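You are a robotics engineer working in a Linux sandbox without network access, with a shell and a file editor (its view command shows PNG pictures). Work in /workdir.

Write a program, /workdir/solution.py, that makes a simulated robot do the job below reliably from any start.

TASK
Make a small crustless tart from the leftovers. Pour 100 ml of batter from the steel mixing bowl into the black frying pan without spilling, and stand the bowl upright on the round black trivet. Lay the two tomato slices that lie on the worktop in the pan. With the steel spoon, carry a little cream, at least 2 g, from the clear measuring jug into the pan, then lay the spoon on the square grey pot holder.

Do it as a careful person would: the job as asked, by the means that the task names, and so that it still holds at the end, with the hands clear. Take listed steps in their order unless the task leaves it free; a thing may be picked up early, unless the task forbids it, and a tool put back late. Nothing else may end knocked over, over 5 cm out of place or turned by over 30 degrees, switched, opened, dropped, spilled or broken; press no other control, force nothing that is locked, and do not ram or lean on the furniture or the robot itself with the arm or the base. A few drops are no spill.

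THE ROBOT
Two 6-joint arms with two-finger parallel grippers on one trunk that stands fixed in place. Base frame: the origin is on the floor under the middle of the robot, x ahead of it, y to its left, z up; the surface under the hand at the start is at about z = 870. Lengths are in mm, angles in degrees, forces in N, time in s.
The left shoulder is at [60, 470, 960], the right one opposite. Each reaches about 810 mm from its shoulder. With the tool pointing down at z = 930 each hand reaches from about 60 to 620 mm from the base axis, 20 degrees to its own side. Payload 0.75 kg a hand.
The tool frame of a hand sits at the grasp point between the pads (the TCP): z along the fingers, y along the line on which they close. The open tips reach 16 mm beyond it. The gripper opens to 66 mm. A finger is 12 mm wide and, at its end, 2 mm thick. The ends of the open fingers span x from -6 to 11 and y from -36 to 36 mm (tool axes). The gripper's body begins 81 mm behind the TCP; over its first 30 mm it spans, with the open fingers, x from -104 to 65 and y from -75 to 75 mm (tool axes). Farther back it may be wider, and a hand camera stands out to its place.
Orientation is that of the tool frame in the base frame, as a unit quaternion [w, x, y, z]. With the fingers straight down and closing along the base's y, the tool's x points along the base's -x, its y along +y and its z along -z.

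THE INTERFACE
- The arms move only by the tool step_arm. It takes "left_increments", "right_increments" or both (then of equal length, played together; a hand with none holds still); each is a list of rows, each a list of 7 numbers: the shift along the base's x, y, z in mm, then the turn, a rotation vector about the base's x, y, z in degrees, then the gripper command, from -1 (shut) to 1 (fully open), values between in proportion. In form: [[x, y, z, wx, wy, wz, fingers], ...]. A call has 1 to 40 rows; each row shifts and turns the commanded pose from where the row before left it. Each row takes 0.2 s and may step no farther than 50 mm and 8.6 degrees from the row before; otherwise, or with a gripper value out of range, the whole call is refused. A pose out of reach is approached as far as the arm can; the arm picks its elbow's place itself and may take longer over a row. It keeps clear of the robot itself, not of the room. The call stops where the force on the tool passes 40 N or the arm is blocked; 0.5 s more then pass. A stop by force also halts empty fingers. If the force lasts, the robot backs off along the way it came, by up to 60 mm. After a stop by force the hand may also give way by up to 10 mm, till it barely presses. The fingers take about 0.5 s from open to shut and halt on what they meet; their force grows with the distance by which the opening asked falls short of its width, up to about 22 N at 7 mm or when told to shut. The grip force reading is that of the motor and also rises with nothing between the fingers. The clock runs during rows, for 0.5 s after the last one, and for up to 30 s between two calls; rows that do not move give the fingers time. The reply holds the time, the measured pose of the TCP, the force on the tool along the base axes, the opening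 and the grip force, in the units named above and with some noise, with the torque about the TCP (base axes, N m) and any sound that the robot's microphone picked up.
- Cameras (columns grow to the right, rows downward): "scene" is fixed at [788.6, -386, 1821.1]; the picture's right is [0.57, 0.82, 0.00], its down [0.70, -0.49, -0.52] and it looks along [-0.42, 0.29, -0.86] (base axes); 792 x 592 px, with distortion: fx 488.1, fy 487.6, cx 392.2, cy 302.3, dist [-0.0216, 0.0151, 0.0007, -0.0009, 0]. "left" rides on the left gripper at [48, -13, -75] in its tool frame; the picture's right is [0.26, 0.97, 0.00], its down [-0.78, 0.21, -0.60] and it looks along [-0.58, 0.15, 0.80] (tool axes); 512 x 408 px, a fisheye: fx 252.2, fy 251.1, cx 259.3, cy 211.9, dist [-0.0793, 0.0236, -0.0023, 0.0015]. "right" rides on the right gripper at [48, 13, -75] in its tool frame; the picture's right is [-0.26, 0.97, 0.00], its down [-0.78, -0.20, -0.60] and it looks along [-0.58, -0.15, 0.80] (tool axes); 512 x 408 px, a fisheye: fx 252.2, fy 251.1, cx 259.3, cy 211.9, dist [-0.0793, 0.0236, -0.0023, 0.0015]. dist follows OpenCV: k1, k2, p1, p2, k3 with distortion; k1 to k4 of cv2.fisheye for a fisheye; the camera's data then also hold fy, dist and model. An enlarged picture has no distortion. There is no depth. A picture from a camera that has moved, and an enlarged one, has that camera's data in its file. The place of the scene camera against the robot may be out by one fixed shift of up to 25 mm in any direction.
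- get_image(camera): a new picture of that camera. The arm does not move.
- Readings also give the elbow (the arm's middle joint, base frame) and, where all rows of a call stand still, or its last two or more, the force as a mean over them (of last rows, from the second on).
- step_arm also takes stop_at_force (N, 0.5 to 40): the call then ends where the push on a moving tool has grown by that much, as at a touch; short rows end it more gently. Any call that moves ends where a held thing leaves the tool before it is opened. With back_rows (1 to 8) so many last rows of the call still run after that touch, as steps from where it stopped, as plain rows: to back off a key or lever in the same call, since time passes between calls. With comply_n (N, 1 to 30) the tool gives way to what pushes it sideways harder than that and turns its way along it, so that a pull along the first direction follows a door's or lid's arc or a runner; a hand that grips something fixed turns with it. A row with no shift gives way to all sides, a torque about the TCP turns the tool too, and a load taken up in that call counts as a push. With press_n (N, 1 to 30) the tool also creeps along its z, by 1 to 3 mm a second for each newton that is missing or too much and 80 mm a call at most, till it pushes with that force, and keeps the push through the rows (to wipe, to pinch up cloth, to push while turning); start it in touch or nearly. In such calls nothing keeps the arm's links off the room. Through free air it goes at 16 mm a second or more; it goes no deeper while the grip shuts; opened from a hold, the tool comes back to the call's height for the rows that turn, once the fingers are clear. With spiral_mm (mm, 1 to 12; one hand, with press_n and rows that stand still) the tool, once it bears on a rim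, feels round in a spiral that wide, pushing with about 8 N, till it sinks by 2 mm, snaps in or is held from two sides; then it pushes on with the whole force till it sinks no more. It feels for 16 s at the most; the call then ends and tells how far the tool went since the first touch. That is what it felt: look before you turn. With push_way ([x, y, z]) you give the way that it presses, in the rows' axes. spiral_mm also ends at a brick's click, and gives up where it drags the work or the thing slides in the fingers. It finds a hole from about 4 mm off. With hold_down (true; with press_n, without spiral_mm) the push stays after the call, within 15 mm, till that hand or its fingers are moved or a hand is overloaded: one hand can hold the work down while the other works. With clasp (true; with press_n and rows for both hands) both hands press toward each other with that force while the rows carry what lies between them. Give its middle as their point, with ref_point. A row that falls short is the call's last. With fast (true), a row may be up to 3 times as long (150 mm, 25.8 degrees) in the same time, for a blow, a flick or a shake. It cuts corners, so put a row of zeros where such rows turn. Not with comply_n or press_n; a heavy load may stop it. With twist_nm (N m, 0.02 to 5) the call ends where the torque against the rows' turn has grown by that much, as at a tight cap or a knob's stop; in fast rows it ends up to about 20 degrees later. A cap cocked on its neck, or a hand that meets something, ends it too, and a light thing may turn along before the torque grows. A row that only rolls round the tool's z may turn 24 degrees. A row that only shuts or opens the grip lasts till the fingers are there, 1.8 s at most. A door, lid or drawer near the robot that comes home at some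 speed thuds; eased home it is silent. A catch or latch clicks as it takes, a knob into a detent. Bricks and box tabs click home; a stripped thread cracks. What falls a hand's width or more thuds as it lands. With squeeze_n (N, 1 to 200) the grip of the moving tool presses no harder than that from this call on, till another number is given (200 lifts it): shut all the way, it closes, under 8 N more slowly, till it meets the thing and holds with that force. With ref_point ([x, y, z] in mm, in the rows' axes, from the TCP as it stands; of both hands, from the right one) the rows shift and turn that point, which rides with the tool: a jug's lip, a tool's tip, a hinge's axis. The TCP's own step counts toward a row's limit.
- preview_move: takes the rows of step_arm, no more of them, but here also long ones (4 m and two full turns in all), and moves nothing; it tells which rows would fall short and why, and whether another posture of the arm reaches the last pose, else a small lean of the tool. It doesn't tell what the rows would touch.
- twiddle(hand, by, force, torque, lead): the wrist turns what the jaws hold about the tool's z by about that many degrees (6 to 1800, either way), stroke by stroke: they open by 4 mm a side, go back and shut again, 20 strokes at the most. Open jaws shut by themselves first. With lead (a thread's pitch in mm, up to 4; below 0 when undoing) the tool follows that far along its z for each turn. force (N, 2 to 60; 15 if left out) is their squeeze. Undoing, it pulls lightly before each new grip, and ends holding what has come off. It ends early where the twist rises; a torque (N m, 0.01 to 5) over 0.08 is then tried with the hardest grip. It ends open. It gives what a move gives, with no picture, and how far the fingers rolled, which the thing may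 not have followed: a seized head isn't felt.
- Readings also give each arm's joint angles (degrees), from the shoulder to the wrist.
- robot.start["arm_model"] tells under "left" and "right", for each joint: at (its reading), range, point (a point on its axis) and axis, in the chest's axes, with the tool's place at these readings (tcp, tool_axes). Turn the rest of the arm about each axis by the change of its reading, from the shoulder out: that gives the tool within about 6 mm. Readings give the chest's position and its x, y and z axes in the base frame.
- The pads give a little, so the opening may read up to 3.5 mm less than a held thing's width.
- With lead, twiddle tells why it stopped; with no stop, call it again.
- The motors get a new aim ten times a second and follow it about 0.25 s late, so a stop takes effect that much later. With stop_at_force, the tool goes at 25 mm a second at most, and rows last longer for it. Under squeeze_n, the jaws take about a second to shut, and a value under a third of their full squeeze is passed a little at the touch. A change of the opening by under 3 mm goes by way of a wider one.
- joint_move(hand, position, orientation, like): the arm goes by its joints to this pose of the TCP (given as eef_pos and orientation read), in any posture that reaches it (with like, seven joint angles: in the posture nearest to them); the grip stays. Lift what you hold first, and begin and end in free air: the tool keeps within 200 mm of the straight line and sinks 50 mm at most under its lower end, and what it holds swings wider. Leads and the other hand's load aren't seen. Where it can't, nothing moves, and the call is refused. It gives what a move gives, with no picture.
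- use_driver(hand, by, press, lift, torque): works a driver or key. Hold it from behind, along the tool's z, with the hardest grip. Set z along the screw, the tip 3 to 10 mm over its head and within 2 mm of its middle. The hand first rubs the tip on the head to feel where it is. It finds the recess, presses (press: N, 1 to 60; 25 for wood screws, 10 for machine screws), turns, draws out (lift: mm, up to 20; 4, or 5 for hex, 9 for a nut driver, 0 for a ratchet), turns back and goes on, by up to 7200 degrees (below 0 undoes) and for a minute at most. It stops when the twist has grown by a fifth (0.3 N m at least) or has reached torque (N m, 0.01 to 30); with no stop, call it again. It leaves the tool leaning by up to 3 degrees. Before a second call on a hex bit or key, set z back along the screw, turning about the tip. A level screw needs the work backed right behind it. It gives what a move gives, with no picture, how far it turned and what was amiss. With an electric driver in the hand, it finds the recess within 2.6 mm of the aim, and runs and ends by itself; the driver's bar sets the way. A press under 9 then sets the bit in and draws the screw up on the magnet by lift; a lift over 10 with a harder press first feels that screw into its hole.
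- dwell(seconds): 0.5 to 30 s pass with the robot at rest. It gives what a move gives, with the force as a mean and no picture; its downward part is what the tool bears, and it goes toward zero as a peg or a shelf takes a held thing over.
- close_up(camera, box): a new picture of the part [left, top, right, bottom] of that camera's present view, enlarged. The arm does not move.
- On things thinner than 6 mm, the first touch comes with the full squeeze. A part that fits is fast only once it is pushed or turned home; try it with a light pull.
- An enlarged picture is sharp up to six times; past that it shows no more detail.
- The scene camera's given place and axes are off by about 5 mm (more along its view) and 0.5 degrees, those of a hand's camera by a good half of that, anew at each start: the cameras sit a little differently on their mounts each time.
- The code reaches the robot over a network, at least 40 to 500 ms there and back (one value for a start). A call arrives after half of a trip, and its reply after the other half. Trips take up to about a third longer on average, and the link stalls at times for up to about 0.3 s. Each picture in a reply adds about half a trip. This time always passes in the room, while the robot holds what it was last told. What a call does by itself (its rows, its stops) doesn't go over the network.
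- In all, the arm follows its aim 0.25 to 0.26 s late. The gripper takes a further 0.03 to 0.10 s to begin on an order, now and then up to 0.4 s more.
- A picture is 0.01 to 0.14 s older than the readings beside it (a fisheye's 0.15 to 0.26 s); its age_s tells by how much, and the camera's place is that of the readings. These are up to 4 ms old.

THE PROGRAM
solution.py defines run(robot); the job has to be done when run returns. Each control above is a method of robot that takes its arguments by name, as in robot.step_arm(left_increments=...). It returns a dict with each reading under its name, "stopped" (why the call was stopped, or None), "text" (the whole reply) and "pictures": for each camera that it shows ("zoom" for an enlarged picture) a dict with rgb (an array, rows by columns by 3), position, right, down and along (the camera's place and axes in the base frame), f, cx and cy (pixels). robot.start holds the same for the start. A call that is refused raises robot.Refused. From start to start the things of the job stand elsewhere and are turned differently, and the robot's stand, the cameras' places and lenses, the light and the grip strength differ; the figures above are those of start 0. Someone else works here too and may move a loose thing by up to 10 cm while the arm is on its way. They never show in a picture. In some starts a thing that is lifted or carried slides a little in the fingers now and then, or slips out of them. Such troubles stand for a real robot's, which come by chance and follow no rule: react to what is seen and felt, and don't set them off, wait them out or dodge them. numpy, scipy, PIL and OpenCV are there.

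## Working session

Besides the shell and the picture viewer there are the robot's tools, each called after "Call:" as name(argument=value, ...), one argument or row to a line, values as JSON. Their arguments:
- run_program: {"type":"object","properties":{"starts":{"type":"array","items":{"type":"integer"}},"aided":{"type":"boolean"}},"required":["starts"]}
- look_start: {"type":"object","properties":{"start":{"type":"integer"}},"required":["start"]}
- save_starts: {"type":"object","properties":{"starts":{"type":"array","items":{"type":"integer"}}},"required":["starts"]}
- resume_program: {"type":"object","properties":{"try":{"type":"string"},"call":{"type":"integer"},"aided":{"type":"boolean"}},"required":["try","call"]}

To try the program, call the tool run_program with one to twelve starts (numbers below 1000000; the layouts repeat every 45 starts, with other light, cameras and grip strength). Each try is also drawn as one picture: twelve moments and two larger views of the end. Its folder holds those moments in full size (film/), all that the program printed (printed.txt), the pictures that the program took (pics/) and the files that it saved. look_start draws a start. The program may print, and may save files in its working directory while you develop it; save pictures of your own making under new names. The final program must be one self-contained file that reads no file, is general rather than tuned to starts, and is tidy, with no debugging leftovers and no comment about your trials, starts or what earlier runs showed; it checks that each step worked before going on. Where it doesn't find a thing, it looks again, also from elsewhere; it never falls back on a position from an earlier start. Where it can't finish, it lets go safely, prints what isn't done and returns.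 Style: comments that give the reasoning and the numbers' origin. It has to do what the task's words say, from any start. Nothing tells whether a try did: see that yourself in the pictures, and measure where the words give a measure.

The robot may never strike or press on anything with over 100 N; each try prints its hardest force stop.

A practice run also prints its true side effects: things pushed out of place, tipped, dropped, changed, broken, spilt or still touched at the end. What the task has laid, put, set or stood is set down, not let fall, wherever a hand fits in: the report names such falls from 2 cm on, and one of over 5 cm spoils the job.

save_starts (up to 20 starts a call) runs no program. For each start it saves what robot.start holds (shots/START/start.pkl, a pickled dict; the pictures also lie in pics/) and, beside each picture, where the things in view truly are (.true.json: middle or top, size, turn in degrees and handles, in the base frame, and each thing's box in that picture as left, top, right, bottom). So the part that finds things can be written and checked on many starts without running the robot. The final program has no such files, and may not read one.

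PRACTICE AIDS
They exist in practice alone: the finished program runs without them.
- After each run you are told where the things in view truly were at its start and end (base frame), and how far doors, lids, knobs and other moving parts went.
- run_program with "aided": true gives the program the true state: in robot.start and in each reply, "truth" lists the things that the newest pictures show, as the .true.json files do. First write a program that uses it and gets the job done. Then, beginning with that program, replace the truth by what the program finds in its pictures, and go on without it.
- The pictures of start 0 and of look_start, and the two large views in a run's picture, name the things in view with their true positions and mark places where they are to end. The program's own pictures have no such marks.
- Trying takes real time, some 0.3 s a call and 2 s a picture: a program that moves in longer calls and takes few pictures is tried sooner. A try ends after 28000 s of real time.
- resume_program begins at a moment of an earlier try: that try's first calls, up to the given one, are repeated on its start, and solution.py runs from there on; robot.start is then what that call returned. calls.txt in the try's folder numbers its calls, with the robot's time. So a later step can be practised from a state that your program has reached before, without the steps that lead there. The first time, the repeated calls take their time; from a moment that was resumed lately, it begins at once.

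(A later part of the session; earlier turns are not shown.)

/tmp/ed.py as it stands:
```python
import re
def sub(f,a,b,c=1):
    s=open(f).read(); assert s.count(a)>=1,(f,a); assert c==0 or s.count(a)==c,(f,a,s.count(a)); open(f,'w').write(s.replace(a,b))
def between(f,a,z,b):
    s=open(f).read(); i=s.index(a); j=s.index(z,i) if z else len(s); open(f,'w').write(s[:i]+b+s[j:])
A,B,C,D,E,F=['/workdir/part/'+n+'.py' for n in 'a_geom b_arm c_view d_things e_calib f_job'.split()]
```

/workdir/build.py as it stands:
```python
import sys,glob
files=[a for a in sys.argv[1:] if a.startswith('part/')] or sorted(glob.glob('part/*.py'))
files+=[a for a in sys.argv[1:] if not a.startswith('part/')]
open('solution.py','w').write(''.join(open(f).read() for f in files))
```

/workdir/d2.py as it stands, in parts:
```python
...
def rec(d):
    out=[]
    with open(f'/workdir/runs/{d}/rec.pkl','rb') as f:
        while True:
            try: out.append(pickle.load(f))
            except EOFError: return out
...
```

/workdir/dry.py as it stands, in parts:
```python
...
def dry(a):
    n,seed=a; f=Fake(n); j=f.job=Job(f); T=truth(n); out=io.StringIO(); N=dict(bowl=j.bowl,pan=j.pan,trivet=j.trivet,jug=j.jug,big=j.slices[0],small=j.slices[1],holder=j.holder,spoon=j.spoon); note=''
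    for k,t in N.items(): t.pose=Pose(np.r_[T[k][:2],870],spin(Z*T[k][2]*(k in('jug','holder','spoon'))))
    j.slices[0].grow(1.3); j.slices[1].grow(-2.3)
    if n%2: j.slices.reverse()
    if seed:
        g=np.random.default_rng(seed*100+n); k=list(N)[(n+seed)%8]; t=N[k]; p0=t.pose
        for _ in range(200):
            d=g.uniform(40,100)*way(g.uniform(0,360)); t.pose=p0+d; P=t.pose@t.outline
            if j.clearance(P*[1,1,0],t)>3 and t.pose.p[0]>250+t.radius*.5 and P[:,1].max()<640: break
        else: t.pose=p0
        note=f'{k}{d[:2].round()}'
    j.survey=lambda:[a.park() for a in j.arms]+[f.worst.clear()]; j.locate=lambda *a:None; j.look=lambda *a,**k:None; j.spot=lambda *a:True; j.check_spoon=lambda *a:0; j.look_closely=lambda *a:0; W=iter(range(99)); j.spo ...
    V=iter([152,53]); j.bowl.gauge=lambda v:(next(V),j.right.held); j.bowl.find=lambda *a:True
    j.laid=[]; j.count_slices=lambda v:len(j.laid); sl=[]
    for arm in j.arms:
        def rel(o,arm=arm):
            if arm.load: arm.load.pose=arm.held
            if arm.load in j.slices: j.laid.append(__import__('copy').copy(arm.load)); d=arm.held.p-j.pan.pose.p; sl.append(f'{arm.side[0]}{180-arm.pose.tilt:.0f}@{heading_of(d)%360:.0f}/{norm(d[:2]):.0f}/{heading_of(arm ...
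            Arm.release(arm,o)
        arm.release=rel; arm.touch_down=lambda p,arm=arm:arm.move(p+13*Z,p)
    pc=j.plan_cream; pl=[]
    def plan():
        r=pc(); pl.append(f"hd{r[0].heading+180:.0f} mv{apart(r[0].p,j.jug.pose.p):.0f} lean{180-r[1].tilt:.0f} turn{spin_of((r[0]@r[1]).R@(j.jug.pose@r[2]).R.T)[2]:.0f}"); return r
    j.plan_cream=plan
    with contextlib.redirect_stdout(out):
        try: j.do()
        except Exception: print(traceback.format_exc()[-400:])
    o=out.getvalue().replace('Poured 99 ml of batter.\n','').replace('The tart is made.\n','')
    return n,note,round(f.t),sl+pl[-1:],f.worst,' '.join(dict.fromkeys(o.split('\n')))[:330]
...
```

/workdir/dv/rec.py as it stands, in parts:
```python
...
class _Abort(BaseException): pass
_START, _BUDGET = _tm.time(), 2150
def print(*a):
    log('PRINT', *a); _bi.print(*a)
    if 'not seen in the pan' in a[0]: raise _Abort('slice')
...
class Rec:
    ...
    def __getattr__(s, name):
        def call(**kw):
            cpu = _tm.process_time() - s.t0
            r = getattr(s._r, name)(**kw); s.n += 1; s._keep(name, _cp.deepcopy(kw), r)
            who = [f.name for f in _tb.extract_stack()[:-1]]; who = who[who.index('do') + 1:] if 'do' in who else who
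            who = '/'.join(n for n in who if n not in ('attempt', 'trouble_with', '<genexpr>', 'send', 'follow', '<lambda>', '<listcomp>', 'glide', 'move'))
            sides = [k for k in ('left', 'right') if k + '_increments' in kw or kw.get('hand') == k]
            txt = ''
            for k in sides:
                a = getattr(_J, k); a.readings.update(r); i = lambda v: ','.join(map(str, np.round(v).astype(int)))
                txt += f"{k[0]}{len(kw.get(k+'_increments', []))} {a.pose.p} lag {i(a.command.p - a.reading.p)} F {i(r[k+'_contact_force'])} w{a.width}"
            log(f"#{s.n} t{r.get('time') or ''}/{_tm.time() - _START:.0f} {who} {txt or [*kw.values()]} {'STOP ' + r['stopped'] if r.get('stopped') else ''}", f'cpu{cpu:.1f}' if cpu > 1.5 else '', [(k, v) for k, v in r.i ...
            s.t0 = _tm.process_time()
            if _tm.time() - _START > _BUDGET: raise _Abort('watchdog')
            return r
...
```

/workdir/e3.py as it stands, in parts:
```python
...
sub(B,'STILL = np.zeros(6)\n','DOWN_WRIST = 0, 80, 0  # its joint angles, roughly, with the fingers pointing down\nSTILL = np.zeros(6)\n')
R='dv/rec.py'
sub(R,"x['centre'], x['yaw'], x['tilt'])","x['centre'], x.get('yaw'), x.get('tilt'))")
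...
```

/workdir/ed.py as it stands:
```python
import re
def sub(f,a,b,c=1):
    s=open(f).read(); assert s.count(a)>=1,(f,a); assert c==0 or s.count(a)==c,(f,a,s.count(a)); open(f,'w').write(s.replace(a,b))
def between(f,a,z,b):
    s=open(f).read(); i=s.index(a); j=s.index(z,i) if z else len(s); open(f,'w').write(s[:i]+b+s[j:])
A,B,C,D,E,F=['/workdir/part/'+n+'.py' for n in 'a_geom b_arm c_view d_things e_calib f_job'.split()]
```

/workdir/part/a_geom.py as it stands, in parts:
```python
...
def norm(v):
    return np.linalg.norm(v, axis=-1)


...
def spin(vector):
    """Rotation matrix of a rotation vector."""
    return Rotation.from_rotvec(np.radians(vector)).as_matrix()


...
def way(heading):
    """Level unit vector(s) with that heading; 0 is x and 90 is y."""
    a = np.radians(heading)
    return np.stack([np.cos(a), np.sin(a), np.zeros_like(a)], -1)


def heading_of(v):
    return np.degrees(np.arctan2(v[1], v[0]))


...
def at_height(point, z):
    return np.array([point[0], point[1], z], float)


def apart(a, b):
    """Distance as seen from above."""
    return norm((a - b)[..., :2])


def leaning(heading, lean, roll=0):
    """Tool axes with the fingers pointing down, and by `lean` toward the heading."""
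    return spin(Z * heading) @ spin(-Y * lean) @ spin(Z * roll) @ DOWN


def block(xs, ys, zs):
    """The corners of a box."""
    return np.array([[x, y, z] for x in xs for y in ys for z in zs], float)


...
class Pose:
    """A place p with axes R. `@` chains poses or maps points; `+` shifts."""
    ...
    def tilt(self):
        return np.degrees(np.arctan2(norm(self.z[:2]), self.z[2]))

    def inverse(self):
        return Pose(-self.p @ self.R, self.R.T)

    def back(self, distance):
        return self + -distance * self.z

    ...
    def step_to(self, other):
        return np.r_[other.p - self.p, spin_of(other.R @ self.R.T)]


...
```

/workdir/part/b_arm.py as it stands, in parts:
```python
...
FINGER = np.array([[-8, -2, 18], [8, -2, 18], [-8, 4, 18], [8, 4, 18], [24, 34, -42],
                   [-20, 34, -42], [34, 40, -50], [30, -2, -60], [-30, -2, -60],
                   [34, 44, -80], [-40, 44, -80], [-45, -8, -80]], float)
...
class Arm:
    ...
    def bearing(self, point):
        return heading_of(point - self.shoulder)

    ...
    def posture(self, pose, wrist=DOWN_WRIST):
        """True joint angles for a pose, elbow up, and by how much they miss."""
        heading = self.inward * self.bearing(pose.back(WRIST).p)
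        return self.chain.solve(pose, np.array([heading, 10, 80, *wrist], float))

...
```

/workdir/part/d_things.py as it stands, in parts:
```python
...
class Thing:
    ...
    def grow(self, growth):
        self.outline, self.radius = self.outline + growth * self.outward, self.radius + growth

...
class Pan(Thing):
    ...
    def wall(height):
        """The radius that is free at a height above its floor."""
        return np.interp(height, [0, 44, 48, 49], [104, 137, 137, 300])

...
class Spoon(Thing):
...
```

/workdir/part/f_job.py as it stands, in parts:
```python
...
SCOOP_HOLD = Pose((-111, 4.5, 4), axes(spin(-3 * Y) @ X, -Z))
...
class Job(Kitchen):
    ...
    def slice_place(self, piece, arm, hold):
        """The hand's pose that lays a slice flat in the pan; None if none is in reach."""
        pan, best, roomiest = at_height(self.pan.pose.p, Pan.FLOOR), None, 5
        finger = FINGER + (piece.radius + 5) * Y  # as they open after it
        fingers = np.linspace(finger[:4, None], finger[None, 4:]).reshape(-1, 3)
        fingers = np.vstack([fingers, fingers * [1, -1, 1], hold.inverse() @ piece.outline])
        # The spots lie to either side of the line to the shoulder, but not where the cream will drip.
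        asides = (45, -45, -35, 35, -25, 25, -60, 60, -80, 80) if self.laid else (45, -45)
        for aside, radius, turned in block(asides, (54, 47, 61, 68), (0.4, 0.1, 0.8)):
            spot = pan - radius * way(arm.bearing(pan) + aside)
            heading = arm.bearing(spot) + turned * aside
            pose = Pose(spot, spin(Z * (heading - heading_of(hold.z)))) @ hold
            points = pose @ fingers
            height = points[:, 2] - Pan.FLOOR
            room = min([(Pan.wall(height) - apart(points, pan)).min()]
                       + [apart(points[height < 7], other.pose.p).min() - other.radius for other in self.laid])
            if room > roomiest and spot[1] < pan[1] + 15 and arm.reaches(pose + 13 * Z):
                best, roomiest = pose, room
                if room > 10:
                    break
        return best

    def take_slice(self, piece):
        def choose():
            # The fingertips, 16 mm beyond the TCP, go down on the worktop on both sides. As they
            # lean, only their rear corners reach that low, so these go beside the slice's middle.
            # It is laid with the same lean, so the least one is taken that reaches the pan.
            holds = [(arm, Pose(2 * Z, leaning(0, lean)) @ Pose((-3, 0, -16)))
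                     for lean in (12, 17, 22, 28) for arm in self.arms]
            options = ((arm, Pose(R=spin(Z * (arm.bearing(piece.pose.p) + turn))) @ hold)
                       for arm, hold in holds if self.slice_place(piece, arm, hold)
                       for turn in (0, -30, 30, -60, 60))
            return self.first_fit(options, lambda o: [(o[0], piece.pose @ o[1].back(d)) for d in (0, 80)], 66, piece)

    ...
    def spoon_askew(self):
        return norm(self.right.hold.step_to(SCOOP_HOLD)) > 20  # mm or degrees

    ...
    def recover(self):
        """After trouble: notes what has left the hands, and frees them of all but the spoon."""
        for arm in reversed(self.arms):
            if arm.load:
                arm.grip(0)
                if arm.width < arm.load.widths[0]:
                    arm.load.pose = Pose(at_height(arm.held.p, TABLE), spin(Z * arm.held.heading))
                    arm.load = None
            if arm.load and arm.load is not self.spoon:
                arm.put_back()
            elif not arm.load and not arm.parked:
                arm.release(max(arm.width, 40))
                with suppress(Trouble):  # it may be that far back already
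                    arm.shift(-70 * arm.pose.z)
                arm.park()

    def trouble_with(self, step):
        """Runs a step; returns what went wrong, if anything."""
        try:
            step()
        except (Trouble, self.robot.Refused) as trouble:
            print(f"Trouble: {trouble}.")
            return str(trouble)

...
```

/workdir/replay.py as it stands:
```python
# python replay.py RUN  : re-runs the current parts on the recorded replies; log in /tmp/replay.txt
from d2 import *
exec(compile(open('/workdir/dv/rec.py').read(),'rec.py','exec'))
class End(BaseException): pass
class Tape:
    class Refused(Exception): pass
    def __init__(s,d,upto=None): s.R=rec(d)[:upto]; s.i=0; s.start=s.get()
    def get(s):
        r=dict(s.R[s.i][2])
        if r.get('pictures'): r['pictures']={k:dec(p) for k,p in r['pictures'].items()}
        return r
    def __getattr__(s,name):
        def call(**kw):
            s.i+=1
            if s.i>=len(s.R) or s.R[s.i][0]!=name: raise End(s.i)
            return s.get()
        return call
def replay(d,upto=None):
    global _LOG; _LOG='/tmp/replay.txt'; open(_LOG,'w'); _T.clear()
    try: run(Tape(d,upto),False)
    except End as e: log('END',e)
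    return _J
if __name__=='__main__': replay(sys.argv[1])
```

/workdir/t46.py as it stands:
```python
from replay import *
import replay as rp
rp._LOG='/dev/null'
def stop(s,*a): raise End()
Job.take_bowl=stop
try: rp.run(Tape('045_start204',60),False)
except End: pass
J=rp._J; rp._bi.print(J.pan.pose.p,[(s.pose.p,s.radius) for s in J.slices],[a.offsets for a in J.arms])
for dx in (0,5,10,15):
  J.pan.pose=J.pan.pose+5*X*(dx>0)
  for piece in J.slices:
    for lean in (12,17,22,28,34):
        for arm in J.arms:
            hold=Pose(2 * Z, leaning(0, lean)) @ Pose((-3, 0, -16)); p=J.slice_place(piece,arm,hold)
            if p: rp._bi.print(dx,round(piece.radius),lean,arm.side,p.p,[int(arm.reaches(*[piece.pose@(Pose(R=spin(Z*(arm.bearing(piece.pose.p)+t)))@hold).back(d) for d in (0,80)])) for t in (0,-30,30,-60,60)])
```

```bash
cd /workdir; export OMP_NUM_THREADS=1; cat >> t46.py <<'E'
J.pan.pose=J.pan.pose+-15*X; arm=J.right; pan=at_height(J.pan.pose.p,Pan.FLOOR); piece=J.slices[1]
rp._bi.print(arm.shoulder)
for lean in (17,22,25,28,34):
    hold=Pose(2 * Z, leaning(0, lean)) @ Pose((-3, 0, -16))
    finger = FINGER + (piece.radius + 5) * Y
    fingers = np.linspace(finger[:4, None], finger[None, 4:]).reshape(-1, 3)
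    fingers = np.vstack([fingers, fingers * [1, -1, 1], hold.inverse() @ piece.outline]); o=[]
    for aside, radius, turned in block((45,), (33,40,47,54,61), (0.4,0.1)):
        spot = pan - radius * way(arm.bearing(pan) + aside); heading = arm.bearing(spot) + turned * aside
        pose = Pose(spot, spin(Z * (heading - heading_of(hold.z)))) @ hold; points = pose @ fingers; height = points[:, 2] - Pan.FLOOR
        p=pose+13*Z
        o.append(f"{radius:.0f}/{turned}: {(Pan.wall(height) - apart(points, pan)).min():.0f} {606-norm(p.back(200).p-arm.shoulder):.0f} {arm.posture(p)[1]:.0f}")
    rp._bi.print(lean,o,arm.posture(p)[0])
E
python t46.py
```

```text
[591.4 -27.  870. ] [(array([406.4,   8.4, 870. ]), np.float64(20.812162164301473)), (array([360.4, -84.3, 870. ]), np.float64(24.826876012894928))] [array([-0.5, -0. ,  0.1,  2.1, -0.7, -2.3]), array([ 2.1,  0.4, -0.3, -5.9, -0.8,  0.8])]
[  60.  -470.   959.9]
17 ['33/0.4: 29 -21 237', '33/0.1: 27 -18 238', '40/0.4: 23 -16 233', '40/0.1: 20 -14 157', '47/0.4: 16 -12 131', '47/0.1: 13 -9 104', '54/0.4: 9 -7 94', '54/0.1: 6 -4 86', '61/0.4: 2 -3 55', '61/0.1: -1 0 19'] [35.6 63.6 18.   1.5 84.1 -4.9]
22 ['33/0.4: 23 -3 73', '33/0.1: 21 1 14', '40/0.4: 16 1 1', '40/0.1: 14 5 0', '47/0.4: 9 6 0', '47/0.1: 7 10 0', '54/0.4: 3 10 0', '54/0.1: 0 14 0', '61/0.4: -4 15 0', '61/0.1: -7 19 0'] [35.4 51.8 39.7  2.1 66.7 -5.6]
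25 ['33/0.4: 18 7 0', '33/0.1: 16 12 0', '40/0.4: 11 12 0', '40/0.1: 9 16 0', '47/0.4: 4 16 0', '47/0.1: 2 21 0', '54/0.4: -3 21 0', '54/0.1: -5 25 0', '61/0.4: -10 25 0', '61/0.1: -12 30 0'] [35.3 48.2 47.3  2.5 59.7 -6. ]
28 ['33/0.4: 15 17 0', '33/0.1: 13 23 0', '40/0.4: 8 22 0', '40/0.1: 6 27 0', '47/0.4: 1 27 0', '47/0.1: -1 32 0', '54/0.4: -6 31 0', '54/0.1: -8 36 0', '61/0.4: -13 36 0', '61/0.1: -15 41 0'] [35.2 45.4 53.5  3.1 53.3 -6.6]
34 ['33/0.4: 8 37 0', '33/0.1: 7 44 0', '40/0.4: 1 42 0', '40/0.1: -0 49 0', '47/0.4: -6 47 0', '47/0.1: -7 53 0', '54/0.4: -13 51 0', '54/0.1: -14 58 0', '61/0.4: -20 56 0', '61/0.1: -21 62 0'] [35.  41.2 63.5  4.6 41.6 -8.1]
```

```bash
cd /workdir; export OMP_NUM_THREADS=1; cat > e5.py <<'E'
from ed import *
sub(F,"(54, 47, 61, 68), (0.4, 0.1, 0.8)","(54, 47, 40, 61, 68, 33), (0.4, 0.1, 0.8)")
sub(F,"for lean in (12, 17, 22, 28) for","for lean in (12, 17, 22, 26, 30) for")
sub(F,"None, 5\n        finger","None, 4\n        finger")
sub(F,'''        return norm(self.right.hold.step_to(SCOOP_HOLD)) > 20  # mm or degrees''','''        """Whether it has slid off the fingertips, which then meet, or by 20 mm or degrees."""
        return self.right.width < Spoon.widths[0] or norm(self.right.hold.step_to(SCOOP_HOLD)) > 20''')
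sub(F,'''                if arm.width < arm.load.widths[0]:
''','''                lost = arm.width < arm.load.widths[0]
                if lost and arm.load is self.spoon:  # it may hang on beside the fingertips
                    lost = self.trouble_with(partial(self.check_spoon, arm))
                if lost:
''')
sub('dv/rec.py',"            if _tm.time() - _START > _BUDGET:","            if 'scoop' in who and r.get('heard'): raise _Abort('thud')\n            if _tm.time() - _START > _BUDGET:")
sub('dv/rec.py',"_tm.time(), 2150","_tm.time(), 2200")
sub('dry.py',"    j.slices[0].grow(1.3)","    j.pan.pose=j.pan.pose+np.array([4,3,0])\n    j.slices[0].grow(1.3)")
E
python e5.py; time timeout 100 python dry.py 0 "[24,20,36,2,40,9]"; python build.py dv/rec.py; sed -n 1,30p part/a_geom.py
```

```text
24  334 ['r26@264/33/5', 'r17@195/69/-20', 'hd77 mv68 lean36 turn-69'] {} 
20  335 ['r26@264/33/5', 'r17@195/69/-20', 'hd77 mv68 lean36 turn-69'] {} 
36  339 ['r26@264/33/5', 'r17@195/69/-20', 'hd87 mv22 lean42 turn-59'] {'trouble_with/lay_spoon:q5': 7} 
2  333 ['r12@270/54/18', 'r12@181/54/-18', 'hd87 mv22 lean30 turn-59'] {} 
40  332 ['l12@182/61/18', 'r26@270/40/18', 'hd77 mv68 lean30 turn-69'] {} 
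9  332 ['r12@270/54/18', 'r12@181/54/-18', 'hd77 mv68 lean30 turn-69'] {} 
"""Makes a small crustless tart: batter, two tomato slices and a little cream.

The arms first look over the worktop, which finds the things and also tells by how
much the joints' readings and the cameras' places are off. Then:

1. The right hand pinches the bowl's rim and pours in portions. Between them its
   camera gauges what is left in the bowl. It stands the bowl on the trivet.
2. Each slice is pinched across its edge and laid in the pan.
3. The left hand picks the spoon up and passes it to the right. The cream lies too
   deep in the jug for a level spoon, so the left hand tips the jug toward the pan
   while the right one scoops. The jug goes back to its place, and the spoon by way
   of the left hand to the pot holder.

Sizes and shapes of things are measured ones; all places come from the pictures.
"""

from contextlib import suppress
from functools import partial

import cv2
import numpy as np
from scipy.spatial.transform import Rotation

# ---------------------------------------------------------------------------
# Geometry (mm and degrees, base frame)
# ---------------------------------------------------------------------------

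X, Y, Z = np.eye(3)
DOWN = np.diag([-1.0, 1.0, -1.0])  # fingers straight down, closing along y

real	0m10.211s
user	0m19.836s
sys	0m0.107s
```

```bash
cd /workdir; export OMP_NUM_THREADS=1; python - <<'E'
from ed import *
sub(A,'''1. The right hand pinches the bowl's rim and pours in portions. Between them its
   camera gauges what is left in the bowl. It stands the bowl on the trivet.''','''1. The right hand pinches the bowl's rim and pours, while its camera watches the
   bowl's tilt. Before and after, it gauges what is in the bowl. It stands the bowl
   on the trivet.''')
E
python build.py dv/rec.py; python -c "
from replay import *
replay('045_start187',82)" ; grep "WATCH\|GAUGE\|CRASH\|END\|POUR" /tmp/replay.txt
```

```text
Poured 100 ml of batter.
GAUGE 156.0 slip[ 3. -0.2 -2.7 0.4 -0.5 2.5]
WATCH tilt 39.4 slip[ 3.1 0.3 -2.2 1.1 -0.5 1.7]
WATCH tilt 56.5 slip[ 3.1 -0.1 -1.9 0.4 -0.9 1.8]
WATCH tilt 59.1 slip[ 3.3 -0.1 -2.1 0.3 -0.8 1.6]
POUR aim 59.2 got 59.3
GAUGE 55.9 slip[ 2.9 0.1 -3.1 0.5 0.2 1.1]
END 82
```

Call:
run_program(
  starts=[226,229,231,234,236,241,245,249,252,256,261,269],
  aided=false,
)

```text
start 226: the program ran to its end; ended at 552 s after 400 calls; force stops 0; side effects: none; picture: runs/046_start226/film.png
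truly, at the start (base frame, mm): steel mixing bowl middle [430.0, -310.0, 922.0], turned -90.0 degrees; frying pan middle [628.0, -30.0, 913.0], turned 0.0 degrees; trivet middle [679.0, -289.0, 879.0], turned 7.0 degrees; tomato slice middle [351.0, -72.0, 873.0], turned -17.0 degrees; tomato slice middle [349.0, 12.0, 873.0], turned -93.0 degrees; steel spoon middle [394.0, 146.0, 881.0], turned -1.0 degrees; measuring jug middle [490.0, 216.0, 942.0], turned -90.0 degrees; pot holder middle [385.0, 462.0, 876.0], turned -56.0 degrees
truly, at the end (base frame, mm): steel mixing bowl middle [681.0, -289.0, 940.0], turned -97.0 degrees; frying pan middle [628.0, -30.0, 913.0], turned 0.0 degrees; trivet middle [679.0, -289.0, 879.0], turned 7.0 degrees; tomato slice middle [489.0, -24.0, 878.0], turned -13.0 degrees; tomato slice middle [538.0, -82.0, 878.0], turned -35.0 degrees; steel spoon middle [345.0, 453.0, 887.0], turned -8.0 degrees; measuring jug middle [483.0, 212.0, 942.0], turned -97.0 degrees; pot holder middle [386.0, 462.0, 876.0], turned -56.0 degrees
truly, parts that move: top worktop drawer slides from 0 (shut) to 475 (open) mm: 0 at the start, 0 to 0 on the way, 0 at the end; kitchen scale tare button slides from 0 (shut) to 2 (open) mm: -0 at the start, -0 to -0 on the way, -0 at the end; second worktop drawer slides from 0 (shut) to 475 (open) mm: 0 at the start, 0 to 0 on the way, 0 at the end; right base cupboard door turns from 0 (shut) to 108 (open) degrees: 0 at the start, 0 to 0 on the way, 0 at the end; left base cupboard door turns from 0 (shut) to 108 (open) degrees: 0 at the start, 0 to 0 on the way, 0 at the end
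Poured 95 ml of batter.
Trouble: the right arm can't reach [ 133.   22. 1135.].
The tart is made.

start 229: the program ran to its end; ended at 649 s after 389 calls; force stops 0; side effects: none; picture: runs/046_start229/film.png
truly, at the start (base frame, mm): steel mixing bowl middle [399.0, -318.0, 922.0], turned -7.0 degrees; frying pan middle [628.0, -30.0, 913.0], turned 0.0 degrees; trivet middle [703.0, -285.0, 879.0], turned -177.0 degrees; tomato slice middle [347.0, -151.0, 873.0], turned 73.0 degrees; tomato slice middle [325.0, -29.0, 873.0], turned 140.0 degrees; steel spoon middle [394.0, 146.0, 881.0], turned -1.0 degrees; measuring jug middle [490.0, 216.0, 942.0], turned -90.0 degrees; pot holder middle [409.0, 460.0, 876.0], turned 19.0 degrees
truly, at the end (base frame, mm): steel mixing bowl middle [705.0, -284.0, 940.0], turned -15.0 degrees; frying pan middle [627.0, -30.0, 913.0], turned 0.0 degrees; trivet middle [703.0, -285.0, 879.0], turned -177.0 degrees; tomato slice middle [490.0, -26.0, 878.0], turned 53.0 degrees; tomato slice middle [541.0, -80.0, 878.0], turned 137.0 degrees; steel spoon middle [405.0, 423.0, 888.0], turned 64.0 degrees; measuring jug middle [485.0, 212.0, 942.0], turned -96.0 degrees; pot holder middle [415.0, 457.0, 876.0], turned 19.0 degrees
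truly, parts that move: top worktop drawer slides from 0 (shut) to 475 (open) mm: 0 at the start, 0 to 0 on the way, 0 at the end; kitchen scale tare button slides from 0 (shut) to 2 (open) mm: -0 at the start, -0 to -0 on the way, -0 at the end; second worktop drawer slides from 0 (shut) to 475 (open) mm: 0 at the start, 0 to 0 on the way, 0 at the end; right base cupboard door turns from 0 (shut) to 108 (open) degrees: 0 at the start, 0 to 0 on the way, 0 at the end; left base cupboard door turns from 0 (shut) to 108 (open) degrees: 0 at the start, 0 to 0 on the way, 0 at the end
Poured 100 ml of batter.
The tart is made.

start 231: the program ran to its end; ended at 519 s after 386 calls; force stops 0; side effects: none; picture: runs/046_start231/film.png
truly, at the start (base frame, mm): steel mixing bowl middle [395.0, -390.0, 922.0], turned -161.0 degrees; frying pan middle [628.0, -30.0, 913.0], turned 0.0 degrees; trivet middle [650.0, -290.0, 879.0], turned -90.0 degrees; tomato slice middle [353.0, -74.0, 873.0], turned -157.0 degrees; tomato slice middle [307.0, 54.0, 873.0], turned -96.0 degrees; steel spoon middle [394.0, 146.0, 881.0], turned -1.0 degrees; measuring jug middle [490.0, 216.0, 942.0], turned -90.0 degrees; pot holder middle [376.0, 415.0, 876.0], turned 5.0 degrees
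truly, at the end (base frame, mm): steel mixing bowl middle [651.0, -289.0, 940.0], turned -156.0 degrees; frying pan middle [628.0, -31.0, 913.0], turned 0.0 degrees; trivet middle [650.0, -290.0, 879.0], turned -90.0 degrees; tomato slice middle [539.0, -89.0, 878.0], turned -123.0 degrees; tomato slice middle [479.0, -27.0, 878.0], turned -132.0 degrees; steel spoon middle [358.0, 384.0, 888.0], turned 48.0 degrees; measuring jug middle [485.0, 213.0, 942.0], turned -96.0 degrees; pot holder middle [379.0, 412.0, 876.0], turned 6.0 degrees
truly, parts that move: top worktop drawer slides from 0 (shut) to 475 (open) mm: 0 at the start, 0 to 0 on the way, 0 at the end; kitchen scale tare button slides from 0 (shut) to 2 (open) mm: -0 at the start, -0 to -0 on the way, -0 at the end; second worktop drawer slides from 0 (shut) to 475 (open) mm: 0 at the start, 0 to 0 on the way, 0 at the end; right base cupboard door turns from 0 (shut) to 108 (open) degrees: 0 at the start, 0 to 0 on the way, 0 at the end; left base cupboard door turns from 0 (shut) to 108 (open) degrees: 0 at the start, 0 to 0 on the way, 0 at the end
Poured 101 ml of batter.
The tart is made.

start 234: the program ran to its end; ended at 733 s after 483 calls; force stops 0; side effects: none; picture: runs/046_start234/film.png
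truly, at the start (base frame, mm): steel mixing bowl middle [343.0, -377.0, 922.0], turned -114.0 degrees; frying pan middle [578.0, -30.0, 913.0], turned 0.0 degrees; trivet middle [600.0, -290.0, 879.0], turned -90.0 degrees; tomato slice middle [274.0, -174.0, 873.0], turned 152.0 degrees; tomato slice middle [267.0, -100.0, 873.0], turned -38.0 degrees; steel spoon middle [344.0, 146.0, 881.0], turned -1.0 degrees; measuring jug middle [440.0, 216.0, 942.0], turned -90.0 degrees; pot holder middle [311.0, 440.0, 876.0], turned -7.0 degrees
truly, at the end (base frame, mm): steel mixing bowl middle [352.0, -377.0, 922.0], turned -114.0 degrees; frying pan middle [578.0, -30.0, 913.0], turned 0.0 degrees; trivet middle [600.0, -290.0, 879.0], turned -90.0 degrees; tomato slice middle [274.0, -174.0, 873.0], turned 152.0 degrees; tomato slice middle [267.0, -100.0, 873.0], turned -38.0 degrees; steel spoon middle [344.0, 146.0, 881.0], turned -1.0 degrees; measuring jug middle [440.0, 216.0, 942.0], turned -90.0 degrees; pot holder middle [311.0, 440.0, 876.0], turned -7.0 degrees
truly, parts that move: top worktop drawer slides from 0 (shut) to 475 (open) mm: 0 at the start, 0 to 0 on the way, 0 at the end; kitchen scale tare button slides from 0 (shut) to 2 (open) mm: -0 at the start, -0 to -0 on the way, -0 at the end; second worktop drawer slides from 0 (shut) to 475 (open) mm: 0 at the start, 0 to 0 on the way, 0 at the end
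Poured 95 ml of batter.
Trouble: the bowl has sunk past the trivet's height.
Trouble: the mixing bowl does not stay put.
Trouble: the mixing bowl does not stay put.
Not done: standing the bowl on the trivet; laying the first slice in the pan; laying the second slice in the pan; carrying cream into the pan; laying the spoon on the pot holder; seeing that the tart is whole

start 236: the program ran to its end; ended at 631 s after 390 calls; force stops 0; side effects: none; picture: runs/046_start236/film.png
truly, at the start (base frame, mm): steel mixing bowl middle [366.0, -361.0, 922.0], turned -85.0 degrees; frying pan middle [578.0, -30.0, 913.0], turned 0.0 degrees; trivet middle [600.0, -290.0, 879.0], turned -90.0 degrees; tomato slice middle [289.0, -154.0, 873.0], turned 103.0 degrees; tomato slice middle [298.0, -17.0, 873.0], turned 102.0 degrees; steel spoon middle [344.0, 146.0, 881.0], turned -1.0 degrees; measuring jug middle [440.0, 216.0, 942.0], turned -90.0 degrees; pot holder middle [310.0, 483.0, 876.0], turned -179.0 degrees
truly, at the end (base frame, mm): steel mixing bowl middle [605.0, -288.0, 940.0], turned -86.0 degrees; frying pan middle [577.0, -30.0, 913.0], turned 0.0 degrees; trivet middle [600.0, -290.0, 879.0], turned -90.0 degrees; tomato slice middle [439.0, -23.0, 878.0], turned 82.0 degrees; tomato slice middle [488.0, -79.0, 878.0], turned 131.0 degrees; steel spoon middle [290.0, 483.0, 888.0], turned 45.0 degrees; measuring jug middle [435.0, 213.0, 942.0], turned -96.0 degrees; pot holder middle [312.0, 484.0, 876.0], turned -179.0 degrees
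truly, parts that move: top worktop drawer slides from 0 (shut) to 475 (open) mm: 0 at the start, 0 to 0 on the way, 0 at the end; kitchen scale tare button slides from 0 (shut) to 2 (open) mm: -0 at the start, -0 to -0 on the way, -0 at the end; second worktop drawer slides from 0 (shut) to 475 (open) mm: 0 at the start, 0 to 0 on the way, 0 at the end; right base cupboard door turns from 0 (shut) to 108 (open) degrees: 0 at the start, 0 to 0 on the way, 0 at the end; left base cupboard door turns from 0 (shut) to 108 (open) degrees: 0 at the start, 0 to 0 on the way, 0 at the end
Poured 103 ml of batter.
The tart is made.

start 241: the program ran to its end; ended at 662 s after 373 calls; force stops 0; side effects: none; picture: runs/046_start241/film.png
truly, at the start (base frame, mm): steel mixing bowl middle [344.0, -413.0, 922.0], turned 85.0 degrees; frying pan middle [578.0, -30.0, 913.0], turned 0.0 degrees; trivet middle [600.0, -290.0, 879.0], turned -90.0 degrees; tomato slice middle [292.0, -196.0, 873.0], turned 165.0 degrees; tomato slice middle [257.0, -57.0, 873.0], turned 64.0 degrees; steel spoon middle [344.0, 146.0, 881.0], turned -1.0 degrees; measuring jug middle [440.0, 216.0, 942.0], turned -90.0 degrees; pot holder middle [392.0, 421.0, 876.0], turned 71.0 degrees
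truly, at the end (base frame, mm): steel mixing bowl middle [598.0, -293.0, 940.0], turned 92.0 degrees; frying pan middle [578.0, -30.0, 913.0], turned 0.0 degrees; trivet middle [600.0, -290.0, 879.0], turned -90.0 degrees; tomato slice middle [491.0, -82.0, 878.0], turned 176.0 degrees; tomato slice middle [438.0, -30.0, 878.0], turned 32.0 degrees; steel spoon middle [387.0, 418.0, 888.0], turned 24.0 degrees; measuring jug middle [435.0, 215.0, 942.0], turned -95.0 degrees; pot holder middle [387.0, 422.0, 876.0], turned 71.0 degrees
truly, parts that move: top worktop drawer slides from 0 (shut) to 475 (open) mm: 0 at the start, 0 to 0 on the way, 0 at the end; kitchen scale tare button slides from 0 (shut) to 2 (open) mm: -0 at the start, -0 to -0 on the way, -0 at the end; second worktop drawer slides from 0 (shut) to 475 (open) mm: 0 at the start, 0 to 0 on the way, 0 at the end; right base cupboard door turns from 0 (shut) to 108 (open) degrees: 0 at the start, 0 to 0 on the way, 0 at the end; left base cupboard door turns from 0 (shut) to 108 (open) degrees: 0 at the start, 0 to 0 on the way, 0 at the end
Poured 103 ml of batter.
The tart is made.

start 245: the program ran to its end; ended at 548 s after 397 calls; force stops 0; side effects: none; picture: runs/046_start245/film.png
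truly, at the start (base frame, mm): steel mixing bowl middle [424.0, -307.0, 922.0], turned -92.0 degrees; frying pan middle [678.0, -30.0, 913.0], turned 0.0 degrees; trivet middle [700.0, -290.0, 879.0], turned -90.0 degrees; tomato slice middle [388.0, -58.0, 873.0], turned -165.0 degrees; tomato slice middle [390.0, 78.0, 873.0], turned 92.0 degrees; steel spoon middle [444.0, 146.0, 881.0], turned -1.0 degrees; measuring jug middle [540.0, 216.0, 942.0], turned -90.0 degrees; pot holder middle [456.0, 501.0, 876.0], turned 18.0 degrees
truly, at the end (base frame, mm): steel mixing bowl middle [700.0, -290.0, 940.0], turned -100.0 degrees; frying pan middle [678.0, -30.0, 913.0], turned 0.0 degrees; trivet middle [700.0, -290.0, 879.0], turned -90.0 degrees; tomato slice middle [548.0, -23.0, 878.0], turned 159.0 degrees; tomato slice middle [564.0, -81.0, 878.0], turned 86.0 degrees; steel spoon middle [449.0, 465.0, 888.0], turned 64.0 degrees; measuring jug middle [536.0, 214.0, 942.0], turned -95.0 degrees; pot holder middle [463.0, 498.0, 876.0], turned 18.0 degrees
truly, parts that move: top worktop drawer slides from 0 (shut) to 475 (open) mm: 0 at the start, 0 to 0 on the way, 0 at the end; kitchen scale tare button slides from 0 (shut) to 2 (open) mm: -0 at the start, -0 to -0 on the way, -0 at the end; second worktop drawer slides from 0 (shut) to 475 (open) mm: 0 at the start, 0 to 0 on the way, 0 at the end; right base cupboard door turns from 0 (shut) to 108 (open) degrees: 0 at the start, 0 to 0 on the way, 0 at the end; left base cupboard door turns from 0 (shut) to 108 (open) degrees: 0 at the start, 0 to 0 on the way, 0 at the end
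Poured 102 ml of batter.
Trouble: an opening of 0.0 mm is no hold on the tomato slice.
The tart is made.

start 249: the program ran to its end; ended at 700 s after 436 calls; force stops 2, the hardest at 40 N; side effects: none; picture: runs/046_start249/film.png
truly, at the start (base frame, mm): steel mixing bowl middle [446.0, -357.0, 922.0], turned -60.0 degrees; frying pan middle [678.0, -30.0, 913.0], turned 0.0 degrees; trivet middle [700.0, -290.0, 879.0], turned -90.0 degrees; tomato slice middle [360.0, -87.0, 873.0], turned 70.0 degrees; tomato slice middle [406.0, 6.0, 873.0], turned -162.0 degrees; steel spoon middle [444.0, 146.0, 881.0], turned -1.0 degrees; measuring jug middle [540.0, 216.0, 942.0], turned -90.0 degrees; pot holder middle [465.0, 483.0, 876.0], turned 81.0 degrees
truly, at the end (base frame, mm): steel mixing bowl middle [701.0, -289.0, 940.0], turned -56.0 degrees; frying pan middle [677.0, -31.0, 913.0], turned 0.0 degrees; tomato slice middle [533.0, -45.0, 878.0], turned 50.0 degrees; tomato slice middle [587.0, -68.0, 878.0], turned -133.0 degrees; steel spoon middle [450.0, 461.0, 887.0], turned 36.0 degrees; measuring jug middle [540.0, 220.0, 942.0], turned -91.0 degrees; pot holder middle [465.0, 483.0, 876.0], turned 81.0 degrees
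truly, parts that move: top worktop drawer slides from 0 (shut) to 475 (open) mm: 0 at the start, 0 to 0 on the way, 0 at the end; kitchen scale tare button slides from 0 (shut) to 2 (open) mm: -0 at the start, -0 to -0 on the way, -0 at the end; second worktop drawer slides from 0 (shut) to 475 (open) mm: 0 at the start, 0 to 0 on the way, 0 at the end; right base cupboard door turns from 0 (shut) to 108 (open) degrees: 0 at the start, 0 to 0 on the way, 0 at the end; left base cupboard door turns from 0 (shut) to 108 (open) degrees: 0 at the start, 0 to 0 on the way, 0 at the end
Poured 101 ml of batter.
Trouble: the left arm was stopped in row 1 (left hand): the force on the tool passed its limit at 40 N (the readings are from after the stop); the commanded pose is now the measured one.
Trouble: the left arm was stopped in row 2 (left hand): the force on the tool passed its limit at 40 N (the readings are from after the stop); the commanded pose is now the measured one.
The tart is made.

start 252: the program ran to its end; ended at 525 s after 346 calls; force stops 1, the hardest at 40 N; side effects: none; picture: runs/046_start252/film.png
truly, at the start (base frame, mm): steel mixing bowl middle [396.0, -321.0, 922.0], turned 72.0 degrees; frying pan middle [628.0, -30.0, 913.0], turned 0.0 degrees; trivet middle [650.0, -290.0, 879.0], turned -90.0 degrees; tomato slice middle [347.0, -120.0, 873.0], turned 54.0 degrees; tomato slice middle [356.0, 14.0, 873.0], turned 108.0 degrees; steel spoon middle [394.0, 146.0, 881.0], turned -1.0 degrees; measuring jug middle [490.0, 216.0, 942.0], turned -90.0 degrees; pot holder middle [444.0, 431.0, 876.0], turned 76.0 degrees
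truly, at the end (base frame, mm): steel mixing bowl middle [650.0, -292.0, 940.0], turned 67.0 degrees; frying pan middle [628.0, -30.0, 913.0], turned 0.0 degrees; trivet middle [650.0, -290.0, 879.0], turned -90.0 degrees; tomato slice middle [362.0, -105.0, 873.0], turned 42.0 degrees; tomato slice middle [536.0, -84.0, 878.0], turned 172.0 degrees; steel spoon middle [394.0, 146.0, 881.0], turned -1.0 degrees; measuring jug middle [490.0, 216.0, 942.0], turned -90.0 degrees; pot holder middle [444.0, 431.0, 876.0], turned 76.0 degrees
truly, parts that move: top worktop drawer slides from 0 (shut) to 475 (open) mm: 0 at the start, 0 to 0 on the way, 0 at the end; kitchen scale tare button slides from 0 (shut) to 2 (open) mm: -0 at the start, -0 to -0 on the way, -0 at the end; second worktop drawer slides from 0 (shut) to 475 (open) mm: 0 at the start, 0 to 0 on the way, 0 at the end; right base cupboard door turns from 0 (shut) to 108 (open) degrees: 0 at the start, 0 to 0 on the way, 0 at the end
Poured 100 ml of batter.
Trouble: the bowl has sunk past the trivet's height.
Trouble: an opening of 0.0 mm is no hold on the tomato slice.
Trouble: the right arm was stopped in row 1 (right hand): the force on the tool passed its limit at 40 N (the readings are from after the stop); the commanded pose is now the measured one.
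Trouble: an opening of 0.0 mm is no hold on the tomato slice.
Not done: laying the second slice in the pan; carrying cream into the pan; laying the spoon on the pot holder; seeing that the tart is whole

start 256: the program ran to its end; ended at 268 s after 166 calls; force stops 0; side effects: none; picture: runs/046_start256/film.png
truly, at the start (base frame, mm): steel mixing bowl middle [361.0, -406.0, 922.0], turned 95.0 degrees; frying pan middle [578.0, -30.0, 913.0], turned 0.0 degrees; trivet middle [668.0, -285.0, 879.0], turned -174.0 degrees; tomato slice middle [274.0, -105.0, 873.0], turned 128.0 degrees; tomato slice middle [279.0, 69.0, 873.0], turned -137.0 degrees; steel spoon middle [344.0, 146.0, 881.0], turned -1.0 degrees; measuring jug middle [440.0, 216.0, 942.0], turned -90.0 degrees; pot holder middle [347.0, 454.0, 876.0], turned 12.0 degrees
truly, at the end (base frame, mm): steel mixing bowl middle [672.0, -292.0, 940.0], turned 104.0 degrees; frying pan middle [578.0, -30.0, 913.0], turned 0.0 degrees; trivet middle [668.0, -285.0, 879.0], turned -174.0 degrees; tomato slice middle [274.0, -105.0, 873.0], turned 128.0 degrees; tomato slice middle [292.0, 58.0, 873.0], turned -133.0 degrees; steel spoon middle [344.0, 146.0, 881.0], turned -1.0 degrees; measuring jug middle [440.0, 216.0, 942.0], turned -90.0 degrees; pot holder middle [347.0, 454.0, 876.0], turned 12.0 degrees
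truly, parts that move: top worktop drawer slides from 0 (shut) to 475 (open) mm: 0 at the start, 0 to 0 on the way, 0 at the end; kitchen scale tare button slides from 0 (shut) to 2 (open) mm: -0 at the start, -0 to -0 on the way, -0 at the end; second worktop drawer slides from 0 (shut) to 475 (open) mm: 0 at the start, 0 to 0 on the way, 0 at the end; dial turns from 0 (shut) to 355 (open) degrees: 0 at the start, 0 to 0 on the way, 0 at the end; right base cupboard door turns from 0 (shut) to 108 (open) degrees: 0 at the start, 0 to 0 on the way, 0 at the end
Poured 97 ml of batter.
Trouble: an opening of 0.0 mm is no hold on the tomato slice.
Trouble: an opening of 0.0 mm is no hold on the tomato slice.
Not done: laying the first slice in the pan; laying the second slice in the pan; carrying cream into the pan; laying the spoon on the pot holder; seeing that the tart is whole

start 261: the program ran to its end; ended at 630 s after 384 calls; force stops 0; side effects: none; picture: runs/046_start261/film.png
truly, at the start (base frame, mm): steel mixing bowl middle [445.0, -365.0, 922.0], turned -96.0 degrees; frying pan middle [678.0, -30.0, 913.0], turned 0.0 degrees; trivet middle [743.0, -295.0, 879.0], turned 91.0 degrees; tomato slice middle [386.0, -69.0, 873.0], turned -147.0 degrees; tomato slice middle [362.0, 14.0, 873.0], turned 22.0 degrees; steel spoon middle [444.0, 146.0, 881.0], turned -1.0 degrees; measuring jug middle [540.0, 216.0, 942.0], turned -90.0 degrees; pot holder middle [471.0, 487.0, 876.0], turned -47.0 degrees
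truly, at the end (base frame, mm): steel mixing bowl middle [743.0, -295.0, 940.0], turned -96.0 degrees; frying pan middle [676.0, -31.0, 913.0], turned 0.0 degrees; trivet middle [743.0, -295.0, 879.0], turned 91.0 degrees; tomato slice middle [535.0, -45.0, 878.0], turned -175.0 degrees; tomato slice middle [587.0, -76.0, 878.0], turned 11.0 degrees; steel spoon middle [433.0, 474.0, 888.0], turned -3.0 degrees; measuring jug middle [534.0, 213.0, 942.0], turned -101.0 degrees; pot holder middle [471.0, 487.0, 876.0], turned -46.0 degrees
truly, parts that move: top worktop drawer slides from 0 (shut) to 475 (open) mm: 0 at the start, 0 to 0 on the way, 0 at the end; kitchen scale tare button slides from 0 (shut) to 2 (open) mm: -0 at the start, -0 to -0 on the way, -0 at the end; second worktop drawer slides from 0 (shut) to 475 (open) mm: 0 at the start, 0 to 0 on the way, 0 at the end; right base cupboard door turns from 0 (shut) to 108 (open) degrees: 0 at the start, 0 to 0 on the way, 0 at the end; left base cupboard door turns from 0 (shut) to 108 (open) degrees: 0 at the start, 0 to 0 on the way, 0 at the end
Poured 99 ml of batter.
The tart is made.

start 269: the program ran to its end; ended at 521 s after 372 calls; force stops 0; side effects: none; picture: runs/046_start269/film.png
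truly, at the start (base frame, mm): steel mixing bowl middle [418.0, -363.0, 922.0], turned -97.0 degrees; frying pan middle [628.0, -30.0, 913.0], turned 0.0 degrees; trivet middle [650.0, -290.0, 879.0], turned -90.0 degrees; tomato slice middle [325.0, -84.0, 873.0], turned 38.0 degrees; tomato slice middle [314.0, 36.0, 873.0], turned 138.0 degrees; steel spoon middle [394.0, 146.0, 881.0], turned -1.0 degrees; measuring jug middle [490.0, 216.0, 942.0], turned -90.0 degrees; pot holder middle [450.0, 477.0, 876.0], turned 70.0 degrees
truly, at the end (base frame, mm): steel mixing bowl middle [651.0, -290.0, 940.0], turned -97.0 degrees; frying pan middle [627.0, -30.0, 913.0], turned 0.0 degrees; trivet middle [650.0, -290.0, 879.0], turned -90.0 degrees; tomato slice middle [541.0, -78.0, 878.0], turned 38.0 degrees; tomato slice middle [488.0, -26.0, 878.0], turned 103.0 degrees; steel spoon middle [439.0, 467.0, 888.0], turned 24.0 degrees; measuring jug middle [483.0, 214.0, 942.0], turned -96.0 degrees; pot holder middle [451.0, 477.0, 876.0], turned 70.0 degrees
truly, parts that move: top worktop drawer slides from 0 (shut) to 475 (open) mm: 0 at the start, 0 to 0 on the way, 0 at the end; kitchen scale tare button slides from 0 (shut) to 2 (open) mm: -0 at the start, -0 to -0 on the way, -0 at the end; second worktop drawer slides from 0 (shut) to 475 (open) mm: 0 at the start, 0 to 0 on the way, 0 at the end; right base cupboard door turns from 0 (shut) to 108 (open) degrees: 0 at the start, 0 to 0 on the way, 0 at the end; left base cupboard door turns from 0 (shut) to 108 (open) degrees: 0 at the start, 0 to 0 on the way, 0 at the end
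Poured 97 ml of batter.
The tart is made.
```

```bash
cd /workdir; mkdir -p old/part_046; cp part/*.py old/part_046/; wc -l part/*.py; for s in 234 256 252 245; do echo "=== $s"; cat runs/046_start$s/printed.txt | head -60; done
```

```text
  174 part/a_geom.py
  282 part/b_arm.py
  117 part/c_view.py
  361 part/d_things.py
  174 part/e_calib.py
  517 part/f_job.py
 1625 total
=== 234
Poured 95 ml of batter.
Trouble: the bowl has sunk past the trivet's height.
Trouble: the mixing bowl does not stay put.
Trouble: the mixing bowl does not stay put.
Not done: standing the bowl on the trivet; laying the first slice in the pan; laying the second slice in the pan; carrying cream into the pan; laying the spoon on the pot holder; seeing that the tart is whole
=== 256
Poured 97 ml of batter.
Trouble: an opening of 0.0 mm is no hold on the tomato slice.
Trouble: an opening of 0.0 mm is no hold on the tomato slice.
Not done: laying the first slice in the pan; laying the second slice in the pan; carrying cream into the pan; laying the spoon on the pot holder; seeing that the tart is whole
=== 252
Poured 100 ml of batter.
Trouble: the bowl has sunk past the trivet's height.
Trouble: an opening of 0.0 mm is no hold on the tomato slice.
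Trouble: the right arm was stopped in row 1 (right hand): the force on the tool passed its limit at 40 N (the readings are from after the stop); the commanded pose is now the measured one.
Trouble: an opening of 0.0 mm is no hold on the tomato slice.
Not done: laying the second slice in the pan; carrying cream into the pan; laying the spoon on the pot holder; seeing that the tart is whole
=== 245
Poured 102 ml of batter.
Trouble: an opening of 0.0 mm is no hold on the tomato slice.
The tart is made.
```

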